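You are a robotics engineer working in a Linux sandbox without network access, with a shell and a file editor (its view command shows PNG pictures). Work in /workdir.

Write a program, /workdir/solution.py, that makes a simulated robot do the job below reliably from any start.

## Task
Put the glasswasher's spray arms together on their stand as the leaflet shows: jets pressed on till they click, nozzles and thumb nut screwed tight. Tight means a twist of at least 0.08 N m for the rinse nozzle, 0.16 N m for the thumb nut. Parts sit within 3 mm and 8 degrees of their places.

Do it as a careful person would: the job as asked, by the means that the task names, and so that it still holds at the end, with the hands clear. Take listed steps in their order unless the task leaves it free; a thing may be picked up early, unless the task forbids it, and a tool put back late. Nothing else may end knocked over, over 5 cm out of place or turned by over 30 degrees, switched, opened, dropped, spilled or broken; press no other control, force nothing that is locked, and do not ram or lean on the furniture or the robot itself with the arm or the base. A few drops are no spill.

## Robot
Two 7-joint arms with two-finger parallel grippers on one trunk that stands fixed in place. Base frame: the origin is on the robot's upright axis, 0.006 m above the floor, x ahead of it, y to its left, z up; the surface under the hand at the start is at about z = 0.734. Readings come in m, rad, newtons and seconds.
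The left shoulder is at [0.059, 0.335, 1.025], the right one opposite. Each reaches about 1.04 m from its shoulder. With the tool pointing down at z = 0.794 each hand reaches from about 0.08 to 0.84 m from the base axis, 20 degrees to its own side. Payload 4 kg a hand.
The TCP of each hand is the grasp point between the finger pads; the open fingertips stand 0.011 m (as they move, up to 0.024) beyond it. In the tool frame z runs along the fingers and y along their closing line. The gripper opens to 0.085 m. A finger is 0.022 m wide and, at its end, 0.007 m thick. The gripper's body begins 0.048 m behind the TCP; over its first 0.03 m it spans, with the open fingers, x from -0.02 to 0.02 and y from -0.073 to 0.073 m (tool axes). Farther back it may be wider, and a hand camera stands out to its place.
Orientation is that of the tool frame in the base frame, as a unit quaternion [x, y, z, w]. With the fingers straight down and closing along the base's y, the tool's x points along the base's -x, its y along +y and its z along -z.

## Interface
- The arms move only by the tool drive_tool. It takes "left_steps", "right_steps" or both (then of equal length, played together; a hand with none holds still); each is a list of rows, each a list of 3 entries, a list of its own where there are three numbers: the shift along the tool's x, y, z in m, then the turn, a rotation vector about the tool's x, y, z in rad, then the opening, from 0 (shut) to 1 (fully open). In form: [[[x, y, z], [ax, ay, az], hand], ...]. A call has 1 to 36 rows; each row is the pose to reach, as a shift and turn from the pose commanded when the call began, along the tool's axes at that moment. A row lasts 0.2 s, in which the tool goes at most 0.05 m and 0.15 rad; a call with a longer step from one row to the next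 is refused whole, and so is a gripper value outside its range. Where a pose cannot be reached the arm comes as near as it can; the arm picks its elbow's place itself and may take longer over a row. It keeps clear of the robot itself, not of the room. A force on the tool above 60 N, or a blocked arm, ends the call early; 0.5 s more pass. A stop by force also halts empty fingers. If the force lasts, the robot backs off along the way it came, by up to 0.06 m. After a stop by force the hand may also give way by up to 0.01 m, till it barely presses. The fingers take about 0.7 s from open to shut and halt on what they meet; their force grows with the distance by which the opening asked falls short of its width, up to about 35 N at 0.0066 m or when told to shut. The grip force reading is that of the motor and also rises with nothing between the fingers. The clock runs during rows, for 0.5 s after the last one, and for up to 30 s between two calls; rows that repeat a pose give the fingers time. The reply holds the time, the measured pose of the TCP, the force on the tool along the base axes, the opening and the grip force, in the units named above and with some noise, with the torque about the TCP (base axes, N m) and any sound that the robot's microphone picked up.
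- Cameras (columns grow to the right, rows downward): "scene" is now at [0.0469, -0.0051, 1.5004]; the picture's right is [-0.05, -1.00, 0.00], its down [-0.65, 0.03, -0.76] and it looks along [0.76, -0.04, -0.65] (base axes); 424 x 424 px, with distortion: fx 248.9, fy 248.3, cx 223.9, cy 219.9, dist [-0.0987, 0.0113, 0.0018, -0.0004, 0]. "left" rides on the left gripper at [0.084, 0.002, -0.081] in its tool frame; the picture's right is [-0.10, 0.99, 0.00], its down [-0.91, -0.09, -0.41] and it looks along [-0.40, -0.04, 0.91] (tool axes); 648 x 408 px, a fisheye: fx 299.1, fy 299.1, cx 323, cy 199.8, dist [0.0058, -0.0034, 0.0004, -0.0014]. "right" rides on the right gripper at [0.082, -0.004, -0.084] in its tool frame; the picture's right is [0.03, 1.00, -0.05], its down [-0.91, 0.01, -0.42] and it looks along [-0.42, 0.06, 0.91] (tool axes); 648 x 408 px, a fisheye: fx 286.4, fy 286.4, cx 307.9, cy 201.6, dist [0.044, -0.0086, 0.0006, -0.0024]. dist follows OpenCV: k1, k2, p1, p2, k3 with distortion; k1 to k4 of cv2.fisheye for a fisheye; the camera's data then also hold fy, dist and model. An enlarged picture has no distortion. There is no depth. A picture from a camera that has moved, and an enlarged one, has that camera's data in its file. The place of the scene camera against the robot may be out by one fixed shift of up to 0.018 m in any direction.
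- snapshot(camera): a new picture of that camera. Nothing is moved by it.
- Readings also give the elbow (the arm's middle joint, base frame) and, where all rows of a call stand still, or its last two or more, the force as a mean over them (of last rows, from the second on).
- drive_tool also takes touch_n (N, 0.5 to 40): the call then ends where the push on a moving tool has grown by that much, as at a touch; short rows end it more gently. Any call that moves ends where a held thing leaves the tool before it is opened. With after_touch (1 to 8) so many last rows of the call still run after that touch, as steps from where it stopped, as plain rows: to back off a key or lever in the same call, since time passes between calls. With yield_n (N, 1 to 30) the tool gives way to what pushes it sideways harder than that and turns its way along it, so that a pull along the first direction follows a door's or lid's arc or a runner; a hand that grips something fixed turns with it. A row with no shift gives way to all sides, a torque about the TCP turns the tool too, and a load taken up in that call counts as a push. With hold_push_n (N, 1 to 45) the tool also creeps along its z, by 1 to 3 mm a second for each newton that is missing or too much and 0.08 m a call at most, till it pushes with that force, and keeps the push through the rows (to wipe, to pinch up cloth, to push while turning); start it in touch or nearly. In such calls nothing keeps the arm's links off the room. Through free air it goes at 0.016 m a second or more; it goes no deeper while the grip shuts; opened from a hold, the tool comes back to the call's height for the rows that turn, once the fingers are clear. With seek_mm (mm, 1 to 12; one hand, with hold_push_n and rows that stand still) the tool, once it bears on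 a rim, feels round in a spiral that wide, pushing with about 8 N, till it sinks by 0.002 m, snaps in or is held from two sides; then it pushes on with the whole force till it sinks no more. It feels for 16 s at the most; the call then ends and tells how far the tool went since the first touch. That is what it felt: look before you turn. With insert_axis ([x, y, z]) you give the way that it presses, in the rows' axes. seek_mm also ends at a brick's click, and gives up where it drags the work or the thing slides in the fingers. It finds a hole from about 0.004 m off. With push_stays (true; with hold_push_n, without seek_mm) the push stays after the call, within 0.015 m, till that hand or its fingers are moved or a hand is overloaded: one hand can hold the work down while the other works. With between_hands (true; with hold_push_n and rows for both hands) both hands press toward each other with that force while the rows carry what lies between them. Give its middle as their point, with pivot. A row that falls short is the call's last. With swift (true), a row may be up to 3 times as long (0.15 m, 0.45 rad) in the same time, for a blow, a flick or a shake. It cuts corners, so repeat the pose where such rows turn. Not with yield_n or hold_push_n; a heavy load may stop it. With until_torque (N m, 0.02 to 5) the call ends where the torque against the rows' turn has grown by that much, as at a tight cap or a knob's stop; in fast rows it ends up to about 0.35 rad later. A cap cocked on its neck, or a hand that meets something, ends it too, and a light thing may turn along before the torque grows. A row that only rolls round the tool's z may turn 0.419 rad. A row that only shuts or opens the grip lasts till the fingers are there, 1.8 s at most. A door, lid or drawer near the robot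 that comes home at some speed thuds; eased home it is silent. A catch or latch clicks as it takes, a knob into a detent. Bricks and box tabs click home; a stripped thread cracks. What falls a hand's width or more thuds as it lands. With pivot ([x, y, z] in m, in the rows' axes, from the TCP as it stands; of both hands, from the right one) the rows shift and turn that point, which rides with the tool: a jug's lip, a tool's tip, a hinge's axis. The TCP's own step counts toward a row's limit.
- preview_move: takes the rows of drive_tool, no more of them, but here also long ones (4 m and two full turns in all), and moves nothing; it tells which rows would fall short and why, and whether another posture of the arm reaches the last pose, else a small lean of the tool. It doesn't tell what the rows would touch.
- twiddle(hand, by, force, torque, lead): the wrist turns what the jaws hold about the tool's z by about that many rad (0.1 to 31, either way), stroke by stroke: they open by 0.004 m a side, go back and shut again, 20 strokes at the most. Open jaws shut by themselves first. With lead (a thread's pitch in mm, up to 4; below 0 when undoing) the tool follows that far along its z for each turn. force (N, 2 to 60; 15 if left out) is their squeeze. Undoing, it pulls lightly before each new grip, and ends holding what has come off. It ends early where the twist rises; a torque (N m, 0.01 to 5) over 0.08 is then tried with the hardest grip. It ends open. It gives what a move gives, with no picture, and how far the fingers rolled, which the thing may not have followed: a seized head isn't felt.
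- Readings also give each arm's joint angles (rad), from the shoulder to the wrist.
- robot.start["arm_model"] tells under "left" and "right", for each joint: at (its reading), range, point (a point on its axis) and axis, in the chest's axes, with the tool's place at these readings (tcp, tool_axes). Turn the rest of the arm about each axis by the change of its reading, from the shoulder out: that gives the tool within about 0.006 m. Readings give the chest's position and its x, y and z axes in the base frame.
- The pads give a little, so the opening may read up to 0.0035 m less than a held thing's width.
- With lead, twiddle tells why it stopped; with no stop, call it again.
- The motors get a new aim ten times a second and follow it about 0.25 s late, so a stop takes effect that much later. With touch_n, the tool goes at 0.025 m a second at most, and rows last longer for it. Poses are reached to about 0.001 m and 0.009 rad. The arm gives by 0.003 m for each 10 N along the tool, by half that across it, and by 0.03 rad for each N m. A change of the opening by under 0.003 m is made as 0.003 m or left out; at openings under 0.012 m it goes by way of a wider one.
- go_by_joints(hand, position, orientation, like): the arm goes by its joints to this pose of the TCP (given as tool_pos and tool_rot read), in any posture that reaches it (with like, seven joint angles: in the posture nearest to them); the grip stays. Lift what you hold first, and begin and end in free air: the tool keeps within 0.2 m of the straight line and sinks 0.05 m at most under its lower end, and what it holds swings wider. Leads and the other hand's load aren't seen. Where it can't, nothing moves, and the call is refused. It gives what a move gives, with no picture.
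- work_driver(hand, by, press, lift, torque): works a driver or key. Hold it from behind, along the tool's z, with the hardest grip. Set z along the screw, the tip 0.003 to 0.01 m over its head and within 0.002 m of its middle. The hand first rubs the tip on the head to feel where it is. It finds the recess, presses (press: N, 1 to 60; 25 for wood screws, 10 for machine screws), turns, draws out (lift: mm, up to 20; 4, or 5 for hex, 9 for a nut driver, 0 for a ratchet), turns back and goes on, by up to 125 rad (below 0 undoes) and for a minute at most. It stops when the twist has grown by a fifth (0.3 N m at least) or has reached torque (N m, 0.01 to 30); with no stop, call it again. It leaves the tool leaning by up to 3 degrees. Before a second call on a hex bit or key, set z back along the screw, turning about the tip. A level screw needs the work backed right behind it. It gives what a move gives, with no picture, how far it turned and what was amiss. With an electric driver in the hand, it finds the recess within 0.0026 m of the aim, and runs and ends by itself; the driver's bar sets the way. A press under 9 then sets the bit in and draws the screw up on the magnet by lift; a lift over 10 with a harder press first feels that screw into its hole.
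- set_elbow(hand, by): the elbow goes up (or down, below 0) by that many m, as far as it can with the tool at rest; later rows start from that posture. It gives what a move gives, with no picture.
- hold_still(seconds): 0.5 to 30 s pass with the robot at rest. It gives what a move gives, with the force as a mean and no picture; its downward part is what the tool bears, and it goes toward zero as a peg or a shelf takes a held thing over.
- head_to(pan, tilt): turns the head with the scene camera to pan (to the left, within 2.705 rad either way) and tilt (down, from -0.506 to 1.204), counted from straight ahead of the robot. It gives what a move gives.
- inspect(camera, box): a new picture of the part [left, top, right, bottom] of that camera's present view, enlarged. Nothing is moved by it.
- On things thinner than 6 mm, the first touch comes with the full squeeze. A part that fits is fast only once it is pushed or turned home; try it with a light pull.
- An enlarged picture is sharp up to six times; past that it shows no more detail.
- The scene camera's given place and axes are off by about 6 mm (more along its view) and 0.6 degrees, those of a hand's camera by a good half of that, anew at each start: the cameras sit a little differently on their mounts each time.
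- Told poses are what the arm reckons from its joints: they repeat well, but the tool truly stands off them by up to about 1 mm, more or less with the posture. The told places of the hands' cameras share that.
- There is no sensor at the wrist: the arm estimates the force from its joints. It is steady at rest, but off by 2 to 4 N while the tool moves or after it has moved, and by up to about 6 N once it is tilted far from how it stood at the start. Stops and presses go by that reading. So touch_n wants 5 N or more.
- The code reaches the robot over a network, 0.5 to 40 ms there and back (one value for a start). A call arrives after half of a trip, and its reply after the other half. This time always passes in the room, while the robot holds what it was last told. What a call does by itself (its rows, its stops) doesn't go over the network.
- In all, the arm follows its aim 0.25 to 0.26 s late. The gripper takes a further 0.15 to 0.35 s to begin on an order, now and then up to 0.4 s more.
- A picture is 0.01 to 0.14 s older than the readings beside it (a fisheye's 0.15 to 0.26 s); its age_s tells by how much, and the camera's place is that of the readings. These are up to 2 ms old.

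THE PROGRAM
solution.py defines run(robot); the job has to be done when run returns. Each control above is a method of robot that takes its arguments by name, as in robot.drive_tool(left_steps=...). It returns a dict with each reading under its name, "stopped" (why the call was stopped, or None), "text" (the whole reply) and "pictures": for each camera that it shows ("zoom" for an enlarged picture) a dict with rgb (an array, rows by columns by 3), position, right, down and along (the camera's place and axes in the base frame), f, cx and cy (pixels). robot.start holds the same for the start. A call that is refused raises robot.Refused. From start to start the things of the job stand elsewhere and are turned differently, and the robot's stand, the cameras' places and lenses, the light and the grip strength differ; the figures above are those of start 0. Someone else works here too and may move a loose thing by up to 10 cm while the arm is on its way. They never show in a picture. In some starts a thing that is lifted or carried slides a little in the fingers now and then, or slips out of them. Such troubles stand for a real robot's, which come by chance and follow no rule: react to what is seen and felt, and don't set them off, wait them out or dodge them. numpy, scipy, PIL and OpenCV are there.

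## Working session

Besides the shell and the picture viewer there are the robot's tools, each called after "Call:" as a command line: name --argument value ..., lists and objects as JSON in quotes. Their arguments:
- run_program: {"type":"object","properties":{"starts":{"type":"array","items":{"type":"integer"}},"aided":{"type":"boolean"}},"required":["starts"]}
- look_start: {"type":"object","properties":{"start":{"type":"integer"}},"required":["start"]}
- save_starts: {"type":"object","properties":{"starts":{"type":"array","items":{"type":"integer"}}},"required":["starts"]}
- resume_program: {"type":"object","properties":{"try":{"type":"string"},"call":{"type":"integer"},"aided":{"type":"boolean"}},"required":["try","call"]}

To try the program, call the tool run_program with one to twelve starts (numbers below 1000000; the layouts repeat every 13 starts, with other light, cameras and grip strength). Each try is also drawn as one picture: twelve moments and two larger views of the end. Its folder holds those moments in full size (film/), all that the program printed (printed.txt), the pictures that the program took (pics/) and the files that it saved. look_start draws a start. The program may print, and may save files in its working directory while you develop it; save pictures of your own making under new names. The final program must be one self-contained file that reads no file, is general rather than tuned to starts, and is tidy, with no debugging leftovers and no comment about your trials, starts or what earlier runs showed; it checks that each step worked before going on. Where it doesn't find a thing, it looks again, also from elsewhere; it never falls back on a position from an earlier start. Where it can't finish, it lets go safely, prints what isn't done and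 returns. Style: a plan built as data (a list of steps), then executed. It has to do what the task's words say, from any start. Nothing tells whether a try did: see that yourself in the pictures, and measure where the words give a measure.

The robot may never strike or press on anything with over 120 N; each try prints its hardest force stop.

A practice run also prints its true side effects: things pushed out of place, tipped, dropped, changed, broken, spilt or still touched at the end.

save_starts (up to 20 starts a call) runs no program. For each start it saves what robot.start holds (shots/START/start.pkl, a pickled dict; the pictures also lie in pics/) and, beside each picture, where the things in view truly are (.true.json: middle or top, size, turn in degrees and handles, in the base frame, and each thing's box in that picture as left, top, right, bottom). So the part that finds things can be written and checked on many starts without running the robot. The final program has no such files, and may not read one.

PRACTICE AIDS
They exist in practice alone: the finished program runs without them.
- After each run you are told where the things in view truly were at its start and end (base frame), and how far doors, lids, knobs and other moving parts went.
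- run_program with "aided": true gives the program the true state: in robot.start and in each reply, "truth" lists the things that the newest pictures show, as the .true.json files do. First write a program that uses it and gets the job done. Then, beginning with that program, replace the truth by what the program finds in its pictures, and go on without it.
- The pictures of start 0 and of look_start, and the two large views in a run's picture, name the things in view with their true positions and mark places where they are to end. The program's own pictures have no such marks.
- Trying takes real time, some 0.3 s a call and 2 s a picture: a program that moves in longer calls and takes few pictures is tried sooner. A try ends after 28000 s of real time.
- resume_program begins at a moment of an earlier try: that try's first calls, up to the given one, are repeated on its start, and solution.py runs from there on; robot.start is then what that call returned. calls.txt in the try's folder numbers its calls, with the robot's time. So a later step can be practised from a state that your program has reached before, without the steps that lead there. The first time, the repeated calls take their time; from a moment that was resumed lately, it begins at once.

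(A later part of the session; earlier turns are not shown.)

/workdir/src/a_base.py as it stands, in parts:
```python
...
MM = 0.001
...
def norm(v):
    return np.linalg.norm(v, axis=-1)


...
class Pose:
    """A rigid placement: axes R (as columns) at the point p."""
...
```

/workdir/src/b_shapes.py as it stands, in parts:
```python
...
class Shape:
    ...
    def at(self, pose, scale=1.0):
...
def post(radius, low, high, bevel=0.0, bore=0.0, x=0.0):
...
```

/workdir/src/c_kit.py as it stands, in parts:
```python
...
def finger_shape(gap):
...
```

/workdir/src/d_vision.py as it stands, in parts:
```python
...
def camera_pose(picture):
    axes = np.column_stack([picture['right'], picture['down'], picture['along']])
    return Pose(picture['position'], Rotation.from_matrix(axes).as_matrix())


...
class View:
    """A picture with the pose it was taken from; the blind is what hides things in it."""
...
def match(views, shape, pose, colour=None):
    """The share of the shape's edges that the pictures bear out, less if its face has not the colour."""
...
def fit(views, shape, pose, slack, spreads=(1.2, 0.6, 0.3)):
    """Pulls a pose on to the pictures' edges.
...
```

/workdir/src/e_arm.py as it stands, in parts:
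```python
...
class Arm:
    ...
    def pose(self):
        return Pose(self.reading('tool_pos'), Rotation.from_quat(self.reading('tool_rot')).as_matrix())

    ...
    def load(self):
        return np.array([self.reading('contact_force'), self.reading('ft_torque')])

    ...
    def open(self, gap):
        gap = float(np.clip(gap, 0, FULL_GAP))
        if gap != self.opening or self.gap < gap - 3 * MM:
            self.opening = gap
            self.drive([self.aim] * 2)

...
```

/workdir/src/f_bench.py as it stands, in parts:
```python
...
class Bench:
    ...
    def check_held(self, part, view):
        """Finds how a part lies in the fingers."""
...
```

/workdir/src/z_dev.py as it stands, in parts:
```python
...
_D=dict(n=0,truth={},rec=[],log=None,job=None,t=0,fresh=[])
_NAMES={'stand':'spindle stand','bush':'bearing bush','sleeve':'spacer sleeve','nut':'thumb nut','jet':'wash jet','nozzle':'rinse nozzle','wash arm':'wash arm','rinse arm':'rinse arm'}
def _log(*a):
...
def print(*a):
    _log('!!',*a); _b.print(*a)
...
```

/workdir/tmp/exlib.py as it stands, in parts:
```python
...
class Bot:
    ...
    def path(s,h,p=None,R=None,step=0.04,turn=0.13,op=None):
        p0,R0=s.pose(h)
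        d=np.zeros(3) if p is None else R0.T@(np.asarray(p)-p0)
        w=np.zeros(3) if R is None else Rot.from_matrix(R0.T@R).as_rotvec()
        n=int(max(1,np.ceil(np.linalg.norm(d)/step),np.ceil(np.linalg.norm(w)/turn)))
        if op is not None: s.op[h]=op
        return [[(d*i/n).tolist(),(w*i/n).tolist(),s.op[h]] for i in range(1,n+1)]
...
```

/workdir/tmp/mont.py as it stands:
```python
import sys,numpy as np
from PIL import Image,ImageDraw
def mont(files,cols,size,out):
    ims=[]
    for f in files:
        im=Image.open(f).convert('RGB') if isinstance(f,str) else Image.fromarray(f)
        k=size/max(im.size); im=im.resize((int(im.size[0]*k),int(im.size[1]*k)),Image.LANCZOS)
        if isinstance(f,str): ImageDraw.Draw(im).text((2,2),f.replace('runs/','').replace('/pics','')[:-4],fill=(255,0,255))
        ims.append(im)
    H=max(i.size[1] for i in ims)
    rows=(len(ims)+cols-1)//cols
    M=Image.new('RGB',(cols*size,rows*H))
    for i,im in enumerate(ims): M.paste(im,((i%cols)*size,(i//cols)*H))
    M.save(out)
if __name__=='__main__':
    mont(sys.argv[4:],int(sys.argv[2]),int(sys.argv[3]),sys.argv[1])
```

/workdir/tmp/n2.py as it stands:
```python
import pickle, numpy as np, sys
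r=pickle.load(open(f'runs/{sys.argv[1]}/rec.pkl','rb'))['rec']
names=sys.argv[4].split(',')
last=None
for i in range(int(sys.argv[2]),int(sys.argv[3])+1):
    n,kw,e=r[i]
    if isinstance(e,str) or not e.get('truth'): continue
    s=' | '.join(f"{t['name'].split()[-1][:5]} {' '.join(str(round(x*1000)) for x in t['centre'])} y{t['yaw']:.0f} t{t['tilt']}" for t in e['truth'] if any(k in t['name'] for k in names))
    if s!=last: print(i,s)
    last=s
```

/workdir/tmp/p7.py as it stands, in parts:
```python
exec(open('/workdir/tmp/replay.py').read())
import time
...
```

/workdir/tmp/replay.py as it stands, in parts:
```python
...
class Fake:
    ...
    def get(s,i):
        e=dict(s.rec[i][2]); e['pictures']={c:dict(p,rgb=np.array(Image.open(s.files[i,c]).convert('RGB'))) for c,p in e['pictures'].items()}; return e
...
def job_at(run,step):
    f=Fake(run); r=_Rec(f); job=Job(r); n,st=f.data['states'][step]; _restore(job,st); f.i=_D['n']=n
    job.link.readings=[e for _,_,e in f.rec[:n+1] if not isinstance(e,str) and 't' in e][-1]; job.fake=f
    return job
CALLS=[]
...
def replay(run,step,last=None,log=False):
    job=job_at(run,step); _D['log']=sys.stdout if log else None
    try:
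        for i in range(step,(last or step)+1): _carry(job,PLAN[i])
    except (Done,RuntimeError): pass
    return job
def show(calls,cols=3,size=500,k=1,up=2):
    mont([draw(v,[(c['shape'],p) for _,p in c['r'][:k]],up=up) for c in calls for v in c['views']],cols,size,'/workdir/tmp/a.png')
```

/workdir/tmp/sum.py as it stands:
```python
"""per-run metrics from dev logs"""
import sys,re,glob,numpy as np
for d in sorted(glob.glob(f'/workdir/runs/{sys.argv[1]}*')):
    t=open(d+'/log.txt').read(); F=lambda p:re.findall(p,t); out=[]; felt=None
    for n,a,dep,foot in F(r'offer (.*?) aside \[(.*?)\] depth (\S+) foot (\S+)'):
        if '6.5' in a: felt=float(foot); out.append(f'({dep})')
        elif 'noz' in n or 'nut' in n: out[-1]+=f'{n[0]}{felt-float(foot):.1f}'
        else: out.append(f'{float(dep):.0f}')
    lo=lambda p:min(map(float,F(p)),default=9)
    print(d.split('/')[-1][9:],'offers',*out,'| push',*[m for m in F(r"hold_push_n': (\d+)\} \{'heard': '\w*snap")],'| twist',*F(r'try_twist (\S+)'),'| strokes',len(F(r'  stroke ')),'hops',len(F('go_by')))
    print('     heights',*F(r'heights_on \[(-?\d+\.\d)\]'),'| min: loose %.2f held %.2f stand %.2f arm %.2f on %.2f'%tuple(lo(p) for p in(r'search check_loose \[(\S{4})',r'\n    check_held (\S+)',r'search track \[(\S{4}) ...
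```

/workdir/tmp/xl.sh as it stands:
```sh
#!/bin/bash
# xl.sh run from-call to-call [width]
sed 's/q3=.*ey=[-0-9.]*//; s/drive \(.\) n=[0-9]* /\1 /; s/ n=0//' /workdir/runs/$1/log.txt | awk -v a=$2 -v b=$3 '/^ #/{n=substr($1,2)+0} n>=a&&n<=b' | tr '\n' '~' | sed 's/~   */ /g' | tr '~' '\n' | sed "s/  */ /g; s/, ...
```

```bash
cd /workdir && tmp/xl.sh 038_start24 472 512 330 | sed 's/stopped in row.*limit/LIMIT/; s/stopped in row.*/TOUCH/' | sed 's/stand err[^;]*;//; s/rel [-0-9.]* wash arm[^;]*;//' | cut -c1-210;  python3 tmp/n2.py 038_start24 490 521 rinse,stand
```

```text
 #472 inspect [348,0,456,108] identify 0.00 nozzle err[41.0 -18.6 -103.6] tilt 0.0/3 [837 -85 753] | noz.0:.00 noz3.1:.00 noz.5:.00 noz1.6:.00 noz2.5:.00
 #473 inspect [297,148,405,256] identify 0.56 nozzle err[-0.4 -0.8 -0.4] tilt 0.0/0 [618 -109 754] | noz.0:.56 noz3.1:.38 noz.5:.34 noz1.6:.22 noz2.5:.34
 #474 inspect [171,0,455,284] candidates brass r=10 0.60 0.12 0.00 0.00 0.00
 #475 inspect [294,150,402,258] identify 0.58 nozzle err[-0.4 -0.8 -0.4] tilt 0.0/0 [618 -109 754] | noz.0:.58 noz3.1:.41 noz.5:.35 noz1.6:.23 noz2.5:.36 choose_grasp 21.9 left lean 0.30->0.30 at [-11 0 29] twi
 #476 go_by r [338.3 -364.2 1043.1] F=[0 0 0] gap=85.2 
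 #477 go_by l [614.9 -98.5 962.5] F=[-0 -0 -0] gap=84.8 
 #478 l [614.8 -98.0 807.4] F=[-1 2 0] gap=84.8 
 #479 l [614.7 -98.0 807.4] F=[-1 1 -0] gap=33.1 
 #480 inspect [271,200,391,320] [0.55 0.49] check_loose nozzle err[0.1 -0.5 -0.2] tilt 0.0/0
 #481 l [615.3 -98.4 803.1] F=[0 2 1] gap=33.1 
 #482 l [615.1 -98.0 772.5] F=[-2 3 0] gap=33.1 {touch_n: 8} 
 #483 l [615.1 -98.0 772.5] F=[-2 3 0] gap=20.4 
 #484 l [615.2 -98.1 792.9] F=[-1 -1 -1] gap=20.4 
 #485 l [593.3 -77.9 902.0] F=[-2 2 -2] gap=20.4 
 #486 inspect [16,0,398,382] [0.36 0.36 0.36 0.36] check_held 0.36 d[0.7 0.1 -0.2] r[0.0 11.3 -0.0] nozzle err[0.4 -1.3 0.0] tilt 11.5/10 [0.42 0.42] [0.54 0.54 0.53] [0.41 0.40 0.27] track [708.2 -95.7 743.1] 
 #487 l [573.1 -134.6 899.2] F=[0 0 1] gap=20.4 
 #488 inspect [179,168,397,386] [0.77 0.77 0.77 0.77] check_held 0.76 d[-0.8 -0.1 0.2] r[0.1 -0.9 0.0] nozzle err[0.2 -0.5 0.1] tilt 0.9/2 [0.53 0.52 0.52] [0.39 0.38 0.27] sight [619.1 -128.3 859.7] moved [-0.
 #489 l [604.1 -120.0 897.4] F=[-2 2 -0] gap=20.4 
 #490 l [604.2 -119.6 891.9] F=[-0 1 0] gap=20.4 
 #491 l [604.0 -119.8 888.5] F=[-0 1 1] gap=20.4 
 #492 l [604.9 -120.2 875.2] F=[-1 0 2] gap=20.4 {touch_n: 7} TOUCH
 #493 l [604.5 -119.2 875.2] F=[-0 0 3] gap=20.4 
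 #494 l [604.7 -119.8 875.0] F=[-0 -0 5] gap=20.4 
 #495 l [604.8 -120.3 874.5] F=[-1 -0 7] gap=20.4 offer nozzle 2 aside [0.0 6.5 0.0] depth -0.9 foot 848.0 lag 5.2 [612.0 -132.0 858.0] yaw -163.0 tilt 5
 #496 l [603.6 -119.0 897.4] F=[-2 3 0] gap=20.4 
 #497 l [613.5 -94.0 900.7] F=[-1 0 -2] gap=20.4 
 #498 inspect [33,29,403,399] [0.67 0.67 0.67 0.61] check_held 0.67 d[-0.0 -0.1 0.1] r[0.0 -0.1 0.0] nozzle err[0.3 -0.5 0.3] tilt 0.7/1 [0.43 0.43] [0.54 0.48 0.45] [0.42 0.41 0.29] track [708.6 -94.7 743.2] 8
 #499 l [573.4 -115.1 894.2] F=[1 1 0] gap=20.4 
 #500 inspect [191,157,397,363] [0.79 0.79 0.79 0.79] check_held 0.78 d[0.1 -0.0 0.1] r[0.1 -0.3 0.0] nozzle err[0.1 -0.8 1.0] tilt 0.3/1 [0.51 0.47 0.45] [0.43 0.43 0.32] sight [618.9 -127.5 851.8] moved [-0.3
 #501 l [610.7 -115.0 890.2] F=[-2 0 -1] gap=20.4 
 #502 l [611.4 -115.4 884.3] F=[-2 0 0] gap=20.4 
 #503 l [610.7 -115.0 880.8] F=[-1 0 -0] gap=20.4 
 #504 l [610.7 -115.9 873.8] F=[-3 -0 2] gap=20.4 {touch_n: 7} TOUCH
 #505 l [610.6 -115.6 873.6] F=[-3 -1 4] gap=20.4 
 #506 l [610.6 -115.7 873.4] F=[-3 -0 6] gap=20.4 
 #507 l [610.7 -116.0 873.1] F=[-3 -0 7] gap=20.4 offer nozzle 2 aside [0.0 0.0 0.0] depth 0.4 foot 846.6 lag 4.7 [617.0 -128.0 856.0] yaw -167.0 tilt 3
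 #508 l [611.0 -115.2 889.5] F=[-2 0 -2] gap=20.4 
 #509 l [609.7 -98.4 896.4] F=[-6 -3 1] gap=19.9 
 #510 inspect [15,26,397,408] [0.64 0.63 0.63 0.63] check_held 0.62 d[1.1 0.4 -0.3] r[-0.0 0.3 0.0] nozzle err[0.9 -0.1 1.9] tilt 0.7/3 [0.29 0.18] candidates None r=27 0.32 0.24 0.20 0.18 0.06 find_stand False
!! put on nozzle 2: the stand is not where it was seen
 #511 l [611.0 -105.8 864.3] F=[-4 3 4] gap=20.4 LIMIT at 80 N the reading
!! put on nozzle 2: the left arm was stopped: LIMIT at 80 N the readings are from after the stop; the commanded pose is now the measured one
 #512 l [611.3 -106.0 863.9] F=[-4 3 3] gap=20.4 LIMIT at 78 N the reading
!! put on nozzle 2: the left arm was stopped: LIMIT at 78 N the readings are from after the stop; the commanded pose is now the measured one
490 stand 706 -96 811 y-95 t0 | arm 706 -96 843 y-160 t3 | nozzl 795 -63 856 y-117 t3 | nozzl 611 -132 875 y-163 t4
491 stand 706 -96 811 y-95 t0 | arm 706 -96 843 y-160 t3 | nozzl 795 -63 856 y-117 t3 | nozzl 611 -132 872 y-162 t5
492 stand 706 -96 811 y-95 t0 | arm 706 -96 843 y-159 t3 | nozzl 793 -63 867 y-116 t3 | nozzl 612 -133 859 y-163 t5
493 stand 706 -96 811 y-95 t0 | arm 706 -96 843 y-160 t3 | nozzl 794 -64 867 y-117 t3 | nozzl 611 -131 859 y-163 t5
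494 stand 706 -96 811 y-95 t0 | arm 706 -96 843 y-160 t4 | nozzl 793 -64 867 y-116 t4 | nozzl 612 -132 858 y-163 t5
495 stand 706 -96 811 y-95 t0 | arm 706 -96 843 y-159 t4 | nozzl 793 -63 868 y-116 t4 | nozzl 612 -132 858 y-163 t5
496 stand 706 -96 811 y-95 t0 | arm 707 -95 843 y-160 t0 | nozzl 795 -64 861 y-117 t0 | nozzl 610 -131 881 y-163 t4
497 stand 706 -96 811 y-95 t0 | arm 707 -95 843 y-160 t0 | nozzl 795 -64 861 y-117 t0 | nozzl 619 -106 884 y-163 t1
499 stand 706 -96 811 y-95 t0 | arm 707 -95 843 y-160 t0 | nozzl 795 -64 861 y-117 t0 | nozzl 579 -127 877 y-163 t1
501 stand 706 -96 811 y-95 t0 | arm 707 -95 843 y-160 t0 | nozzl 795 -64 861 y-117 t0 | nozzl 617 -127 874 y-163 t4
502 stand 706 -96 811 y-95 t0 | arm 707 -95 843 y-160 t0 | nozzl 795 -64 861 y-117 t0 | nozzl 618 -127 868 y-163 t4
503 stand 706 -96 811 y-95 t0 | arm 707 -95 843 y-160 t0 | nozzl 795 -64 861 y-117 t0 | nozzl 617 -127 864 y-163 t4
504 stand 706 -96 811 y-95 t0 | arm 706 -96 843 y-160 t3 | nozzl 794 -64 866 y-117 t3 | nozzl 617 -128 856 y-167 t3
505 stand 706 -96 811 y-95 t0 | arm 706 -96 843 y-160 t3 | nozzl 794 -65 866 y-117 t3 | nozzl 617 -128 856 y-167 t3
506 stand 706 -96 811 y-95 t0 | arm 706 -96 843 y-160 t3 | nozzl 794 -65 867 y-117 t3 | nozzl 617 -128 856 y-167 t3
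507 stand 706 -96 811 y-95 t0 | arm 706 -96 843 y-160 t3 | nozzl 794 -64 867 y-117 t3 | nozzl 617 -128 856 y-167 t3
508 stand 706 -96 811 y-95 t0 | arm 707 -96 856 y-160 t2 | nozzl 795 -65 877 y-117 t2 | nozzl 618 -127 872 y-168 t2
509 stand 706 -96 811 y-95 t0 | arm 707 -96 856 y-170 t3 | nozzl 800 -79 869 y-127 t3 | nozzl 615 -112 878 y-172 t3
511 stand 707 -96 811 y-95 t0 | arm 707 -96 843 y-165 t3 | nozzl 796 -71 866 y-121 t3 | nozzl 615 -121 856 y175 t3
512 stand 707 -96 811 y-95 t0 | arm 707 -96 843 y-164 t3 | nozzl 796 -70 866 y-121 t3 | nozzl 616 -122 856 y175 t3
513 stand 707 -96 811 y-95 t0 | arm 707 -96 843 y-164 t3 | nozzl 796 -70 866 y-120 t3 | nozzl 616 -122 856 y175 t3
514 stand 707 -96 811 y-95 t0 | arm 707 -96 843 y-161 t3 | nozzl 795 -66 866 y-118 t3 | nozzl 617 -126 857 y174 t3
515 stand 707 -96 811 y-95 t0 | arm 707 -96 843 y-160 t3 | nozzl 794 -64 866 y-117 t3 | nozzl 618 -128 856 y174 t3
516 stand 707 -96 811 y-95 t0 | arm 707 -96 843 y-159 t3 | nozzl 794 -63 866 y-116 t3 | nozzl 618 -129 856 y174 t3
517 stand 704 -92 811 y-98 t0 | arm 704 -92 843 y-155 t3 | nozzl 788 -52 866 y-112 t3 | nozzl 618 -132 857 y171 t3
518 stand 704 -92 811 y-98 t0 | arm 703 -92 843 y-144 t0 | nozzl 779 -36 861 y-100 t0 | nozzl 628 -148 860 y154 t0
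519 stand 704 -92 811 y-98 t0 | arm 703 -92 843 y-144 t0 | nozzl 779 -36 861 y-100 t0 | nozzl 628 -148 861 y154 t0
```

```bash
cd /workdir; for d in runs/033_start* runs/038_start*; do echo -n "${d:5}: "; grep "offer \(nozzle\|thumb\)" $d/log.txt | sed 's/ *offer //; s/nozzle /n/; s/thumb nut/nut/; s/aside \[\([-0-9.]*\) \([-0-9.]*\) [-0-9.]*\]/(\1,\2)/; s/depth \([-0-9.]*\) foot 8\([0-9.]*\) lag \([-0-9.]*\).*/d\1 f\2/; s/(0.0,6.5)/R/; s/(0.0,0.0)/O/' | tr '\n' ';'; echo; done; python3 tmp/sum.py 038 | cut -c1-260
```

```text
033_start14: n1 R d0.0 f46.8;n1 O d4.0 f43.0;n2 R d1.1 f46.2;n2 O d4.9 f41.9;nut R d1.5 f75.2;nut O d5.1 f71.7;
033_start16: n1 R d-1.3 f54.6;n1 O d2.5 f50.9;n2 R d-0.2 f53.4;n2 O d3.1 f49.9;nut R d0.8 f85.0;nut O d5.2 f80.4;
033_start18: n1 R d-0.1 f50.6;n1 O d4.8 f47.2;n2 R d1.7 f50.4;n2 O d4.8 f46.6;nut R d4.1 f80.9;nut O d5.6 f78.1;
033_start23: n1 R d0.4 f45.8;n1 O d2.1 f44.0;n1 (0.8,0.0) d1.3 f44.9;n1 (-0.8,-0.0) d4.9 f41.0;n2 R d0.3 f46.1;n2 O d4.4 f41.8;nut R d1.6 f75.1;nut O d3.3 f74.2;nut (0.8,0.0) d2.4 f75.0;nut (-0.8,-0.0) d7.1 f70.7;
033_start25: 
033_start26: n1 R d-1.5 f46.6;n1 O d2.0 f42.6;n2 R d-1.3 f46.2;n2 O d2.8 f41.5;nut R d1.7 f78.3;nut O d5.5 f73.7;
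038_start15: n1 R d-0.6 f47.8;n1 O d3.2 f43.7;n2 R d0.1 f47.1;n2 O d2.7 f43.5;nut R d1.8 f77.8;nut O d7.6 f73.4;
038_start17: 
038_start19: n1 R d-0.2 f48.1;n1 O d3.5 f44.6;n2 R d0.6 f48.3;n2 O d3.7 f44.8;nut R d2.9 f79.4;nut O d4.2 f78.1;nut (-0.8,-0.0) d7.8 f74.5;
038_start20: n1 R d-1.6 f54.1;n1 O d2.6 f49.6;n2 R d-1.4 f54.5;n2 O d2.7 f49.9;nut R d0.4 f86.8;nut O d5.2 f81.4;
038_start21: n1 R d-0.9 f51.7;n1 O d3.3 f47.8;n2 R d-0.0 f51.8;n2 O d4.1 f47.5;nut R d3.1 f81.3;nut O d3.7 f80.1;nut (-0.8,-0.0) d7.5 f75.9;
038_start22: 
038_start24: n1 R d-0.2 f47.4;n1 O d1.4 f44.4;n2 R d0.1 f47.8;n2 O d-1.6 f48.9;n2 (-0.8,-0.0) d1.1 f45.6;n2 (0.8,0.0) d16.1 f31.5;n2 R d-0.9 f48.0;n2 O d0.4 f46.6;
038_start25: n1 R d-2.1 f41.1;n1 O d1.1 f38.1;n2 R d-0.2 f41.9;n2 O d2.6 f38.5;nut R d-1.1 f72.0;nut O d4.8 f67.7;
15 offers 117 103 7 5 6 6 79 49 (-0.6)n4.1 (0.1)n3.6 27 (1.8)t4.4 | push 18 18 30 22 | twist 0.37 0.19 0.66 | strokes 59 hops 62
     heights 0.2 1.0 2.6 3.4 -0.3 2.5 3.4 2.4 1.9 2.6 2.6 2.4 -0.8 1.6 1.2 6.2 -1.4 | min: loose 0.63 held 0.35 stand 0.41 arm 0.37 on 0.48 ['2150']
17 offers | push | twist | strokes 0 hops 110
     heights | min: loose 0.89 held 0.80 stand 0.36 arm 9.00 on 0.08 ['870'] thud, thud thud
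19 offers 116 101 7 6 7 7 78 47 (-0.2)n3.5 (0.6)n3.5 26 (2.9)t1.3t4.9 | push 26 26 22 26 | twist 0.29 0.18 0.68 | strokes 56 hops 49
     heights 0.8 -0.9 0.7 1.4 -0.1 0.4 1.0 -0.4 5.5 1.6 2.2 0.3 -0.1 3.7 2.2 5.7 -1.0 | min: loose 0.66 held 0.46 stand 0.35 arm 0.33 on 0.53 ['2145']
20 offers 122 108 7 8 7 8 83 51 (-1.6)n4.5 (-1.4)n4.6 29 (0.4)t5.4 | push 22 26 18 22 | twist 0.16 0.16 0.66 | strokes 53 hops 54
     heights 3.0 0.8 -0.2 5.0 1.0 2.1 -0.3 0.4 2.9 -1.0 7.3 5.4 5.1 -0.4 1.9 2.6 7.9 0.7 | min: loose 0.68 held 0.38 stand 0.40 arm 0.29 on 0.48 ['2898'] blocked
21 offers 113 100 7 1 7 7 8 75 45 (-0.9)n3.9 (-0.0)n4.3 26 (3.1)t1.2t5.4 | push 22 22 22 22 | twist 0.44 0.32 0.57 | strokes 47 hops 39
     heights 1.0 -0.4 1.6 1.4 -0.2 0.1 1.9 2.7 3.1 2.8 0.7 0.9 -0.3 4.1 -2.2 | min: loose 0.70 held 0.46 stand 0.44 arm 0.35 on 0.54 ['2067']
22 offers 116 | push | twist | strokes 0 hops 80
     heights 0.9 | min: loose 0.77 held 0.82 stand 0.53 arm 9.00 on 0.54 ['557']
24 offers 114 99 7 6 7 7 76 47 (-0.2)n3.0 (0.1)n-1.1n2.2n16.3 (-0.9)n1.4 | push 26 26 26 22 | twist | strokes 0 hops 58
     heights 1.6 1.3 2.6 1.5 0.4 4.7 1.3 1.2 -0.0 3.5 | min: loose 0.55 held 0.36 stand 0.29 arm 0.18 on 0.05 ['1214'] thud
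25 offers 114 101 7 6 7 7 76 47 (-2.1)n3.0 (-0.2)n3.4 27 (-1.1)t4.3 | push 18 13 30 18 | twist 0.10 0.24 0.12 0.15 0.53 | strokes 48 hops 60
     heights 1.5 1.0 3.1 1.2 0.5 2.6 3.6 0.8 1.5 -0.9 5.2 5.0 3.1 0.5 0.4 2.3 7.9 -0.0 | min: loose 0.71 held 0.56 stand 0.43 arm 0.35 on 0.54 ['2045']
```

```bash
cd /workdir && cat > tmp/b1.py <<'E'
import pickle, numpy as np, sys, glob, re
from scipy.spatial.transform import Rotation as Ro
np.set_printoptions(precision=2,suppress=True,linewidth=200)
N={'lower bush':'bearing bush','upper bush':'bearing bush','sleeve':'spacer sleeve','thumb nut':'thumb nut','wash arm':'wash arm','rinse arm':'rinse arm'}
allv=[]
for d in sorted(sum((glob.glob(f'runs/{p}*') for p in sys.argv[1:]),[])):
    try: r=pickle.load(open(d+'/rec.pkl','rb'))['rec']
    except Exception: continue
    n=0;out=[]
    for l in open(d+'/log.txt'):
        m=re.match(r' #(\d+)',l)
        if m: n=int(m.group(1))
        m=re.match(r'\s+offer (.*) aside \[(\S+) (\S+)',l)
        if m and m.group(1) in N:
            i=n
            while 'touch_n' not in r[i][1]: i-=1
            kw,e=r[i-1][1:]; h='left' if 'left_steps' in kw else 'right'
            T=e.get('truth') or []
            st=[t for t in T if 'stand' in t['name']]; p=np.array(e[h+'_tool_pos'])
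            c=[t for t in T if t['name']==N[m.group(1)]]
            if not st or not c: continue
            c=min(c,key=lambda t:np.linalg.norm(t['centre']-p))
            R=Ro.from_quat(e[h+'_tool_rot']).as_matrix(); y=R[:,1]*[1,1,0]; x=np.cross([0,0,1],y)
            o=(np.array(c['centre'])-st[0]['centre'])*1000-R@[float(m.group(2)),float(m.group(3)),0]
            out.append(f"{m.group(1).split()[-1][:2]}{h[0]}({o@x:.1f},{o@y:.1f})"); allv.append((o@x,o@y))
    print(d[5:],' '.join(out))
print(np.mean(allv,0),np.std(allv,0))
E
python3 tmp/b1.py 033 038; python3 - <<'E'
import pickle
r=pickle.load(open('/workdir/runs/038_start24/rec.pkl','rb'))['rec']
print([t for t in r[421][2]['truth'] if 'nozzle' in t['name']])
E
```

```text
033_start14 bur(0.0,0.0) arl(0.0,0.0) slr(0.0,0.0) arr(0.0,0.0) bur(0.6,-0.8) nur(0.8,0.2) nur(0.0,0.0)
033_start16 bur(0.0,0.0) arr(0.2,1.0) slr(1.0,0.3) arr(0.2,1.0) bur(-0.3,1.0) nur(0.2,0.8) nur(0.7,1.2)
033_start18 bur(0.8,0.6) arl(1.0,0.1) slr(0.0,0.0) arr(0.9,-0.4) bur(0.9,0.3) nur(1.9,0.5) nur(0.9,0.3)
033_start23 bur(0.0,0.0) arr(1.1,0.9) slr(0.0,0.0) arr(0.0,0.0) bur(1.3,0.6) nur(1.5,0.4) nur(1.9,-0.7) nur(1.4,0.2) nur(0.8,0.0)
033_start25 bur(0.0,0.0) arr(0.0,0.0)
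033_start26 bur(0.0,0.0) arl(0.0,0.0) slr(-0.2,-1.0) arr(0.9,0.4) bur(0.4,-0.9) nur(0.6,0.2) nur(0.0,0.0)
038_start15 bur(0.0,0.0) arl(0.0,0.0) slr(0.0,0.0) arr(0.0,0.0) bur(0.0,0.0) nur(0.1,0.2) nur(1.3,-0.5)
038_start17 
038_start19 bur(0.0,0.0) arl(0.0,0.0) slr(2.2,0.2) arr(1.7,-1.5) bur(1.6,1.5) nur(1.2,0.1) nur(1.9,0.6) nur(1.7,0.3)
038_start20 bur(0.0,0.0) arl(0.9,0.5) slr(0.0,0.0) arr(0.8,-0.6) bur(0.0,0.0) nur(0.9,-0.7) nur(0.0,0.0)
038_start21 bur(0.0,0.0) arr(0.0,0.0) slr(-0.3,-1.0) arr(0.9,-0.5) bur(1.0,-0.3) nur(1.0,0.5) nur(1.9,-0.6) nur(0.8,-0.0)
038_start22 bur(0.0,0.0)
038_start24 bur(-0.5,-1.3) arl(-1.0,0.1) slr(0.4,-0.9) arr(-0.1,-1.0)
038_start25 bur(0.0,0.0) arr(0.0,0.0) slr(-0.8,-0.6) arr(0.0,0.0) bur(-1.0,-0.1) nur(-0.2,-0.2) nur(0.0,0.0)
[0.45 0.  ] [0.7  0.53]
[{'name': 'rinse nozzle', 'centre': [0.799, -0.093, 0.867], 'size': [0.021, 0.021, 0.021], 'yaw': -135.0, 'tilt': 3, 'foot_top_z': [0.856, 0.878]}, {'name': 'rinse nozzle', 'centre': [0.612, -0.098, 0.855], 'size': [0.021, 0.021, 0.021], 'yaw': 143.0, 'tilt': 3, 'foot_top_z': [0.844, 0.867]}]
```

```bash
cd /workdir && cat > tmp/b2.py <<'E'
import pickle, numpy as np, sys, glob, re
from scipy.spatial.transform import Rotation as Ro
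np.set_printoptions(precision=2,suppress=True,linewidth=200)
N={'lower bush':'bearing bush','upper bush':'bearing bush','sleeve':'spacer sleeve','thumb nut':'thumb nut','wash arm':'wash arm','rinse arm':'rinse arm'}
A={}
vec=lambda s:np.array(s.split(),float)
for d in sorted(sum((glob.glob(f'runs/{p}*') for p in sys.argv[1:]),[])):
    try: r=pickle.load(open(d+'/rec.pkl','rb'))['rec']
    except Exception: continue
    n=0
    for l in open(d+'/log.txt'):
        m=re.match(r' #(\d+)',l)
        if m: n=int(m.group(1))
        m=re.match(r'\s+sight \[(.*?)\] moved \[(.*?)\]',l)
        if m: seen,moved=vec(m.group(1)),vec(m.group(2))
        m=re.match(r'\s+check_held.*err\[(.*?)\]',l)
        if m: herr=vec(m.group(1))
        m=re.match(r'\s+offer (.*) aside \[(\S+) (\S+).*depth (\S+)',l)
        if m and m.group(1) in N:
            i=n
            while 'touch_n' not in r[i][1]: i-=1
            kw,e=r[i-1][1:]; h='left' if 'left_steps' in kw else 'right'
            T=e.get('truth') or []
            st=[t for t in T if 'stand' in t['name']]; p=np.array(e[h+'_tool_pos'])
            c=[t for t in T if t['name']==N[m.group(1)]]
            if not st or not c: continue
            c=min(c,key=lambda t:np.linalg.norm(t['centre']-p))
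            R=Ro.from_quat(e[h+'_tool_rot']).as_matrix(); y=R[:,1]*[1,1,0]; x=np.cross([0,0,1],y); M=np.array([x,y,[0,0,1]])
            o=(np.array(c['centre'])-st[0]['centre'])*1000-R@[float(m.group(2)),float(m.group(3)),0]
            tip=np.r_[st[0]['centre'][:2],st[0]['centre'][2]+st[0]['size'][2]/2]*1000
            v=np.r_[(M@o)[:2],M@(seen-tip),M@moved,M@herr]; A.setdefault(m.group(1),[]).append(v)
            if m.group(1)=='thumb nut': print(d[-2:],v,f'lean {np.arcsin(R[2,0]):.2f}')
print('total xy | sight err xyz | moved xyz | held err xyz')
for k,v in A.items(): print(k,len(v),np.mean(v,0),'\n       sd',np.std(v,0))
E
python3 tmp/b2.py 033 038
```

```text
14 [ 0.75  0.17 -0.59 -0.43  1.8   0.03  0.22  1.6  -0.95 -0.03  0.8 ] lean 0.16
14 [ 0.    0.   -0.39 -0.37  1.8  -0.11  0.28  1.5  -0.98  0.05  0.2 ] lean 0.16
16 [ 0.19  0.78 -0.02 -0.32  0.3   0.    0.    1.   -0.26 -1.41 -0.7 ] lean 0.16
16 [ 0.72  1.22  0.08 -0.7   0.1  -0.07 -0.12  0.8  -0.84 -1.15 -0.7 ] lean 0.16
18 [ 1.91  0.45  1.99  0.66  4.   -0.09  0.28  2.4   0.44 -0.06 -0.7 ] lean 0.29
18 [ 0.95  0.33  1.04  0.67  2.6  -0.03  0.09  1.   -0.19  0.25 -0.5 ] lean 0.29
23 [ 1.54  0.4   0.49  0.45 -0.9  -0.05  0.44 -0.9  -1.03  0.39 -1.5 ] lean 0.01
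23 [ 1.88 -0.69  0.81  0.45 -0.    0.01  0.32  0.   -1.26  0.04 -2.1 ] lean 0.01
23 [ 1.42  0.23  0.81  0.44 -0.1  -0.09  0.04 -0.1  -0.17  0.39 -1.6 ] lean 0.01
23 [ 0.8   0.    0.94  0.5   0.3  -0.02  0.22  0.4  -0.82  0.09 -1.5 ] lean 0.01
26 [ 0.6   0.18 -0.41  0.49  1.4   0.06  0.13  1.3  -0.53  1.08  0.4 ] lean 0.30
26 [ 0.    0.   -0.22  0.56  0.7   0.    0.    0.6  -0.95  0.49 -0.6 ] lean 0.31
15 [ 0.14  0.21  0.25 -0.77  1.1   0.09 -0.18  1.   -0.23 -0.44 -1.  ] lean 0.16
15 [ 1.32 -0.52  0.66 -1.02  2.4   0.16 -0.37  2.2  -0.13 -0.71 -1.  ] lean 0.16
19 [ 1.21  0.1   0.77  0.95  2.8  -0.18  0.26  2.6  -0.43  1.12  0.  ] lean 0.16
19 [ 1.91  0.59  1.06  0.96  2.8  -0.28  0.23  2.6  -0.34  0.42 -0.2 ] lean 0.16
19 [ 1.75  0.29  0.98  0.92  2.8  -0.25  0.13  2.6  -0.92  0.98  0.4 ] lean 0.17
20 [ 0.9  -0.74  0.17 -0.69  1.2   0.02  0.22  1.   -0.03 -0.98  0.5 ] lean 0.31
20 [ 0.    0.    0.23 -0.77  0.5  -0.16  0.37  0.3  -0.44 -0.74  0.4 ] lean 0.31
21 [ 1.01  0.5  -0.01  0.32  1.9   0.1  -0.03  1.4  -1.12  0.43 -1.3 ] lean 0.01
21 [ 1.91 -0.58 -0.07  0.12  1.3   0.03  0.1   0.9  -1.18  0.25 -1.1 ] lean 0.01
21 [ 0.8  -0.   -0.29  0.09  0.9  -0.04  0.22  0.4  -1.75  0.42 -1.  ] lean 0.02
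25 [-0.22 -0.18 -0.7  -0.69 -1.1   0.06  0.13 -0.8   0.3  -0.53 -0.5 ] lean 0.16
25 [ 0.    0.   -0.29 -0.96  0.5   0.21  0.29  0.9  -0.39 -0.68 -0.4 ] lean 0.16
total xy | sight err xyz | moved xyz | held err xyz
lower bush 13 [ 0.03 -0.06 -0.21 -0.29  0.38  0.02  0.06  0.35 -0.31 -0.23 -0.03] 
       sd [0.26 0.4  0.59 0.83 1.07 0.15 0.15 0.89 0.61 0.74 0.48]
wash arm 12 [ 0.18  0.21  0.4  -0.32  0.27 -0.08  0.18  0.3   0.21 -0.14 -0.18] 
       sd [0.55 0.35 0.5  0.57 1.19 0.23 0.33 0.77 0.81 0.52 0.46]
sleeve 11 [ 0.21 -0.27  0.1  -0.32  0.71  0.02  0.06  0.76 -0.24 -0.21 -0.13] 
       sd [0.76 0.46 0.67 0.71 1.22 0.13 0.14 1.   0.57 0.74 0.42]
rinse arm 11 [ 0.49 -0.24 -0.04 -0.1   0.53 -0.01  0.04  0.5  -0.62 -0.03 -0.25] 
       sd [0.55 0.63 0.71 0.47 0.88 0.2  0.25 0.77 0.3  0.65 0.5 ]
upper bush 10 [ 0.45  0.13  0.1   0.06  0.52 -0.23 -0.16  0.43 -0.43 -0.16 -0.31] 
       sd [0.75 0.72 0.59 0.67 0.92 0.2  0.34 0.61 0.6  0.6  0.8 ]
thumb nut 24 [ 0.89  0.11  0.3   0.04  1.21 -0.03  0.14  1.03 -0.59 -0.01 -0.57] 
       sd [0.69 0.45 0.64 0.65 1.24 0.12 0.18 0.97 0.52 0.67 0.75]
```

```bash
cd /workdir && cat > tmp/b3.py <<'E'
import numpy as np, sys, glob, re
np.set_printoptions(precision=2,suppress=True,linewidth=200)
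vec=lambda s:np.array(s.split(),float)
A={}
for d in sorted(sum((glob.glob(f'runs/{p}*') for p in sys.argv[1:]),[])):
    k=0
    for l in open(d+'/log.txt'):
        m=re.match(r'\s+check_loose (.*) err\[(.*?)\]',l)
        if m: k=0; A.setdefault((m.group(1),0),[]).append(np.r_[0,0,0,0,vec(m.group(2))])
        m=re.match(r'\s+check_held \S+ d\[(.*?)\] r\[(.*?)\] (.*) err\[(.*?)\]',l)
        if m:
            k+=1
            if k<5: A.setdefault((m.group(3),k),[]).append(np.r_[vec(m.group(1)),vec(m.group(2))[1],vec(m.group(4))])
for k in sorted(A):
    if len(A[k])>4: print(k,len(A[k]),'d,pitch',np.median(A[k],0)[:4],'err',np.mean(A[k],0)[4:],'sd',np.std(A[k],0)[4:])
E
python3 tmp/b3.py 033 038
```

```text
('bush', 0) 26 d,pitch [0. 0. 0. 0.] err [-0.05  0.15  0.11] sd [0.52 0.73 0.55]
('bush', 1) 24 d,pitch [-0.1  -0.1  -0.2   0.05] err [-0.3   0.32 -0.09] sd [0.54 0.92 0.49]
('bush', 2) 24 d,pitch [-0.15  0.   -0.1   0.1 ] err [-0.42  0.14 -0.15] sd [0.53 0.71 0.64]
('jet', 0) 48 d,pitch [0. 0. 0. 0.] err [ 0.02  0.12 -0.33] sd [0.58 0.59 0.55]
('jet', 1) 47 d,pitch [-0.3  0.1 -0.2  0.3] err [-0.49  0.39 -1.64] sd [1.29 0.79 2.35]
('jet', 2) 47 d,pitch [ 0.  -0.1  0.   0. ] err [-0.2   0.12 -0.66] sd [0.65 0.58 0.57]
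('nozzle', 0) 24 d,pitch [0. 0. 0. 0.] err [0.08 0.12 0.5 ] sd [0.58 0.67 0.51]
('nozzle', 1) 23 d,pitch [-0.1 -0.1 -0.1  0.2] err [-0.05  0.06  0.4 ] sd [0.61 0.67 0.56]
('nozzle', 2) 23 d,pitch [-0.1  0.   0.   0. ] err [0.   0.05 0.41] sd [0.55 0.75 0.57]
('nozzle', 3) 23 d,pitch [0.1 0.  0.  0. ] err [0.03 0.13 0.4 ] sd [0.59 0.52 0.54]
('nozzle', 4) 23 d,pitch [0.  0.  0.1 0. ] err [ 0.   -0.04  0.51] sd [0.53 0.68 0.64]
('nut', 0) 10 d,pitch [0. 0. 0. 0.] err [-0.58  0.2  -0.34] sd [0.46 0.57 0.67]
('nut', 1) 10 d,pitch [-0.35 -0.25 -0.3   0.45] err [-0.83  0.2  -0.76] sd [0.39 0.73 0.77]
('nut', 2) 10 d,pitch [0.15 0.1  0.2  0.  ] err [-0.43  0.05 -0.4 ] sd [0.5  0.77 0.75]
('nut', 3) 10 d,pitch [-0.05  0.   -0.2   0.2 ] err [-0.77  0.18 -0.43] sd [0.28 0.74 0.69]
('nut', 4) 10 d,pitch [-0.05 -0.1   0.25 -0.1 ] err [-0.71  0.1  -0.6 ] sd [0.38 0.54 0.67]
('rinse arm', 0) 11 d,pitch [0. 0. 0. 0.] err [-0.28  0.04 -0.46] sd [0.6  0.61 0.66]
('rinse arm', 1) 11 d,pitch [ 0.1 -0.1  0.3  0. ] err [-0.36  0.16 -0.35] sd [0.52 0.69 0.49]
('rinse arm', 2) 11 d,pitch [-0.2  0.  -0.1  0.2] err [-0.5   0.17 -0.25] sd [0.28 0.73 0.5 ]
('sleeve', 0) 11 d,pitch [0. 0. 0. 0.] err [-0.24  0.21 -0.6 ] sd [0.43 0.68 0.47]
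('sleeve', 1) 11 d,pitch [ 0.  -0.1  0.2  0.3] err [-0.35  0.17 -0.37] sd [0.47 0.88 0.61]
('sleeve', 2) 11 d,pitch [ 0.1 -0.1  0.4  0. ] err [-0.4   0.17 -0.13] sd [0.38 0.8  0.42]
('wash arm', 0) 20 d,pitch [0. 0. 0. 0.] err [-0.04  1.04 -0.61] sd [0.39 1.03 0.8 ]
('wash arm', 1) 12 d,pitch [ 0.05 -0.05  0.   -0.3 ] err [-0.09  0.25 -0.22] sd [0.54 0.89 0.6 ]
('wash arm', 2) 12 d,pitch [ 0.05  0.1   0.   -0.05] err [-0.17  0.26 -0.18] sd [0.45 0.83 0.46]
```

```bash
cd /workdir && sed -n 1,40p tmp/dev.py; for d in 038_start19 038_start21 038_start15 038_start25; do grep -B2 "check_loose nut\|check_held.* nut " runs/$d/log.txt | grep "^ #" | tr '\n' ' '; echo; done
```

```text
import glob,pickle,sys,time
sys.path.insert(0,'/workdir/tmp')
from mont import mont
for _f in sorted(glob.glob('/workdir/src/[a-y]_*.py')): exec(compile(open(_f).read(),_f,'exec'))
np.set_printoptions(precision=4,suppress=True,linewidth=180)
def draw(view,items,crop=True,up=1):
    im=np.ascontiguousarray(view.raw if hasattr(view,'raw') else view.rgb).astype(np.uint8); im=cv2.resize(im,None,fx=up,fy=up,interpolation=cv2.INTER_CUBIC); allp=[]
    for k,(sh,po) in enumerate(items):
        px=(view.trace(sh,po)[1]+0.5)*up-0.5; allp+=list(px)
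        for u,v in px: cv2.circle(im,(int(round(u*16)),int(round(v*16))),16,[(255,0,0),(255,0,255),(0,255,255),(255,128,0)][k%4],-1,cv2.LINE_AA,4)
    if crop and allp:
        a=np.array(allp); c=(a.min(0)+a.max(0))/2; h=(a.max(0)-a.min(0)).max()/2+20
        im=cv2.getRectSubPix(im,(int(2*h),int(2*h)),tuple(map(float,c)))
    return im
def truth(e,name,near=None):
    c=[t for t in e['truth'] if t['name']==name]
    if near is not None: c.sort(key=lambda t:np.linalg.norm(np.array(t['centre'])[:2]-near[:2]))
    t=c[0]; return upright([*t['centre'][:2],t['foot_top_z'][0]],np.radians(t['yaw']))
def toolpose(e):
    r=e['read']; h=e['cam']; return Pose(r[h+'_tool_pos'],Rotation.from_quat(r[h+'_tool_rot']).as_matrix())
 #587 inspect [251, 176, 403, 328]  #593 inspect [149, 0, 521, 372]  #595 inspect [224, 150, 432, 358]  #605 inspect [148, 0, 520, 372]  #607 inspect [224, 150, 432, 358]  #617 inspect [151, 0, 523, 372]  #619 inspect [226, 152, 432, 358] 
 #522 inspect [262, 131, 408, 277]  #528 inspect [157, 0, 527, 370]  #530 inspect [229, 105, 433, 309]  #540 inspect [159, 0, 527, 368]  #542 inspect [229, 105, 433, 309]  #552 inspect [161, 0, 527, 366]  #554 inspect [229, 106, 433, 310] 
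 #562 inspect [233, 169, 381, 317]  #568 inspect [123, 0, 485, 362]  #570 inspect [212, 147, 412, 347]  #580 inspect [123, 0, 485, 362]  #582 inspect [209, 147, 411, 349] 
 #557 inspect [235, 172, 387, 324]  #563 inspect [143, 0, 513, 370]  #565 inspect [211, 145, 423, 357]  #575 inspect [147, 0, 517, 370]  #577 inspect [210, 144, 422, 356] 
```

```bash
cd /workdir && cat > tmp/b4.py <<'E'
exec(open('/workdir/tmp/replay.py').read())
sel=[]
for run in ('038_start19','038_start21','038_start15'):
    CALLS.clear(); replay(run,17)
    sel+=[c for c in CALLS if c['who']=='check_loose'][:1]+[c for c in CALLS if c['who']=='check_held'][1:2]
pickle.dump([(c['n'],c['r'][0][0]) for c in sel],open('tmp/x.pkl','wb'))
show(sel,3,520,1,2)
E
python3 tmp/b4.py
```

```text
(no output)
```

View /workdir/tmp/a.png

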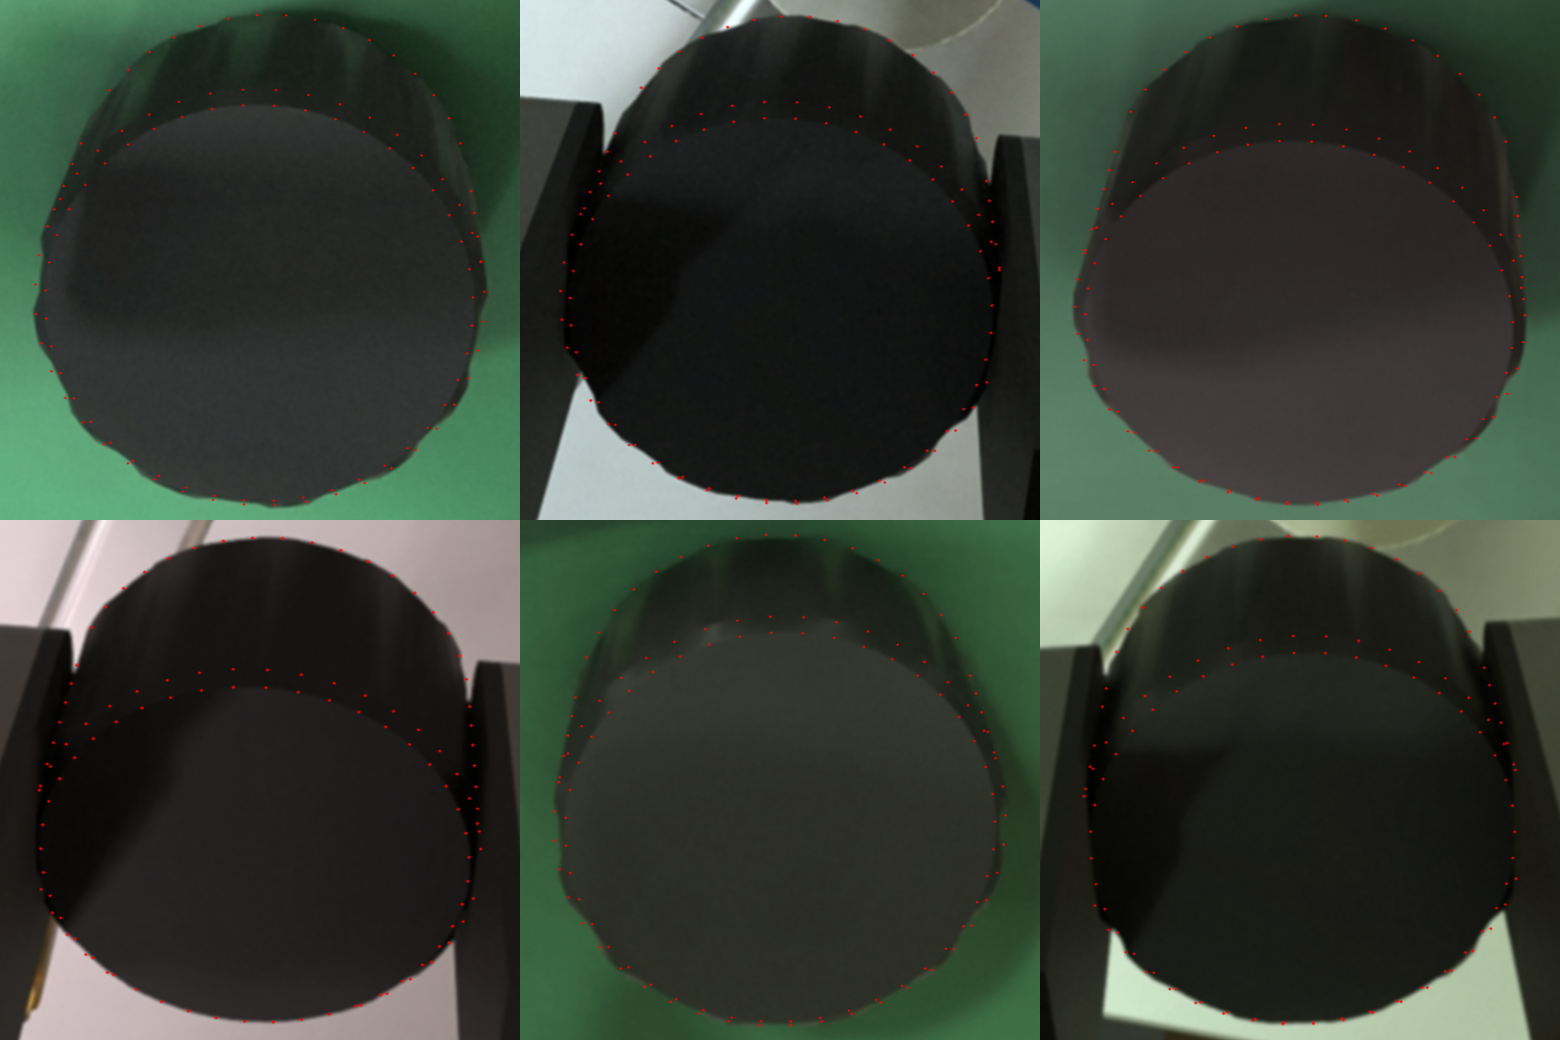

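```bash
cd /workdir && cat > tmp/b5.py <<'E'
exec(open('/workdir/tmp/replay.py').read())
import re
S=[]
for run in sorted(os.path.basename(d) for d in glob.glob('runs/038*')+glob.glob('runs/033*')):
    f=Fake(run)
    if 17 not in f.data['states']: continue
    job=job_at(run,17); n=0; k=0
    for l in open(f.d+'/log.txt'):
        m=re.match(r' #(\d+)',l)
        if m: n=int(m.group(1))
        if re.match(r'\s+(check_loose nut|check_held.* nut )',l):
            e=f.get(n); arm=[a for a in job.arms if a.side==f.rec[n][1]['camera']][0]; p=e['pictures']['zoom']
            job.link.readings=[e for _,_,e in f.rec[:n+1] if not isinstance(e,str) and 't' in e][-1]
            v=View(p,camera_pose(p)@arm.mount_error,finger_shape(arm.gap).at(arm.pose))
            t=[t for t in (e.get('truth') or job.link.readings['truth']) if t['name']=='thumb nut'][0]
            if k<3: S.append((k,v,np.array(t['centre'])-10*job.bench.size*Z,job.bench.size,np.cross(Z,arm.pose.R[:,1])))
            k+=1
for r,lo,hi,b in ((16.9,0,20,.9),(16.7,0,20,.7),(16.7,.5,20,.7),(16.7,.8,20,.7),(16.8,.8,20,.8),(16.9,1,20,.9),(16.6,.6,20,.6)):
    E=[]
    for k,v,p,s,x in S:
        sh=post(r,lo,hi,b).at(Pose(),s); q=fit([v],sh,Pose(p),[2*MM,2*MM,0,0,0,0]); q2=fit([v],sh,q,[2*MM,2*MM,3*MM,0,0,0])
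        E.append([(q.p-p)@x/MM,match([v],sh,q),(q2.p-p)[2]/MM,match([v],sh,q2)])
    E=np.array(E); print((r,lo,hi,b),E[0::3].mean(0).round(2),E[1::3].mean(0).round(2),E[2::3].mean(0).round(2))
E
python3 tmp/b5.py
```

```text
(16.9, 0, 20, 0.9) [-0.32  0.68 -0.12  0.7 ] [-0.21  0.55 -0.78  0.6 ] [-0.08  0.63 -0.27  0.66]
(16.7, 0, 20, 0.7) [-0.28  0.68  0.39  0.7 ] [-0.17  0.58 -0.34  0.62] [-0.03  0.63  0.12  0.66]
(16.7, 0.5, 20, 0.7) [-0.25  0.68  0.53  0.7 ] [-0.12  0.59 -0.12  0.62] [0.01 0.63 0.3  0.65]
(16.7, 0.8, 20, 0.7) [-0.24  0.67  0.61  0.69] [-0.09  0.59  0.    0.62] [0.04 0.62 0.4  0.64]
(16.8, 0.8, 20, 0.8) [-0.25  0.68  0.36  0.7 ] [-0.11  0.59 -0.23  0.62] [0.03 0.63 0.19 0.65]
(16.9, 1, 20, 0.9) [-0.27  0.69  0.1   0.7 ] [-0.13  0.59 -0.4   0.62] [0.01 0.64 0.07 0.65]
(16.6, 0.6, 20, 0.6) [-0.26  0.66  0.75  0.68] [-0.1   0.59  0.1   0.62] [0.02 0.61 0.49 0.63]
```

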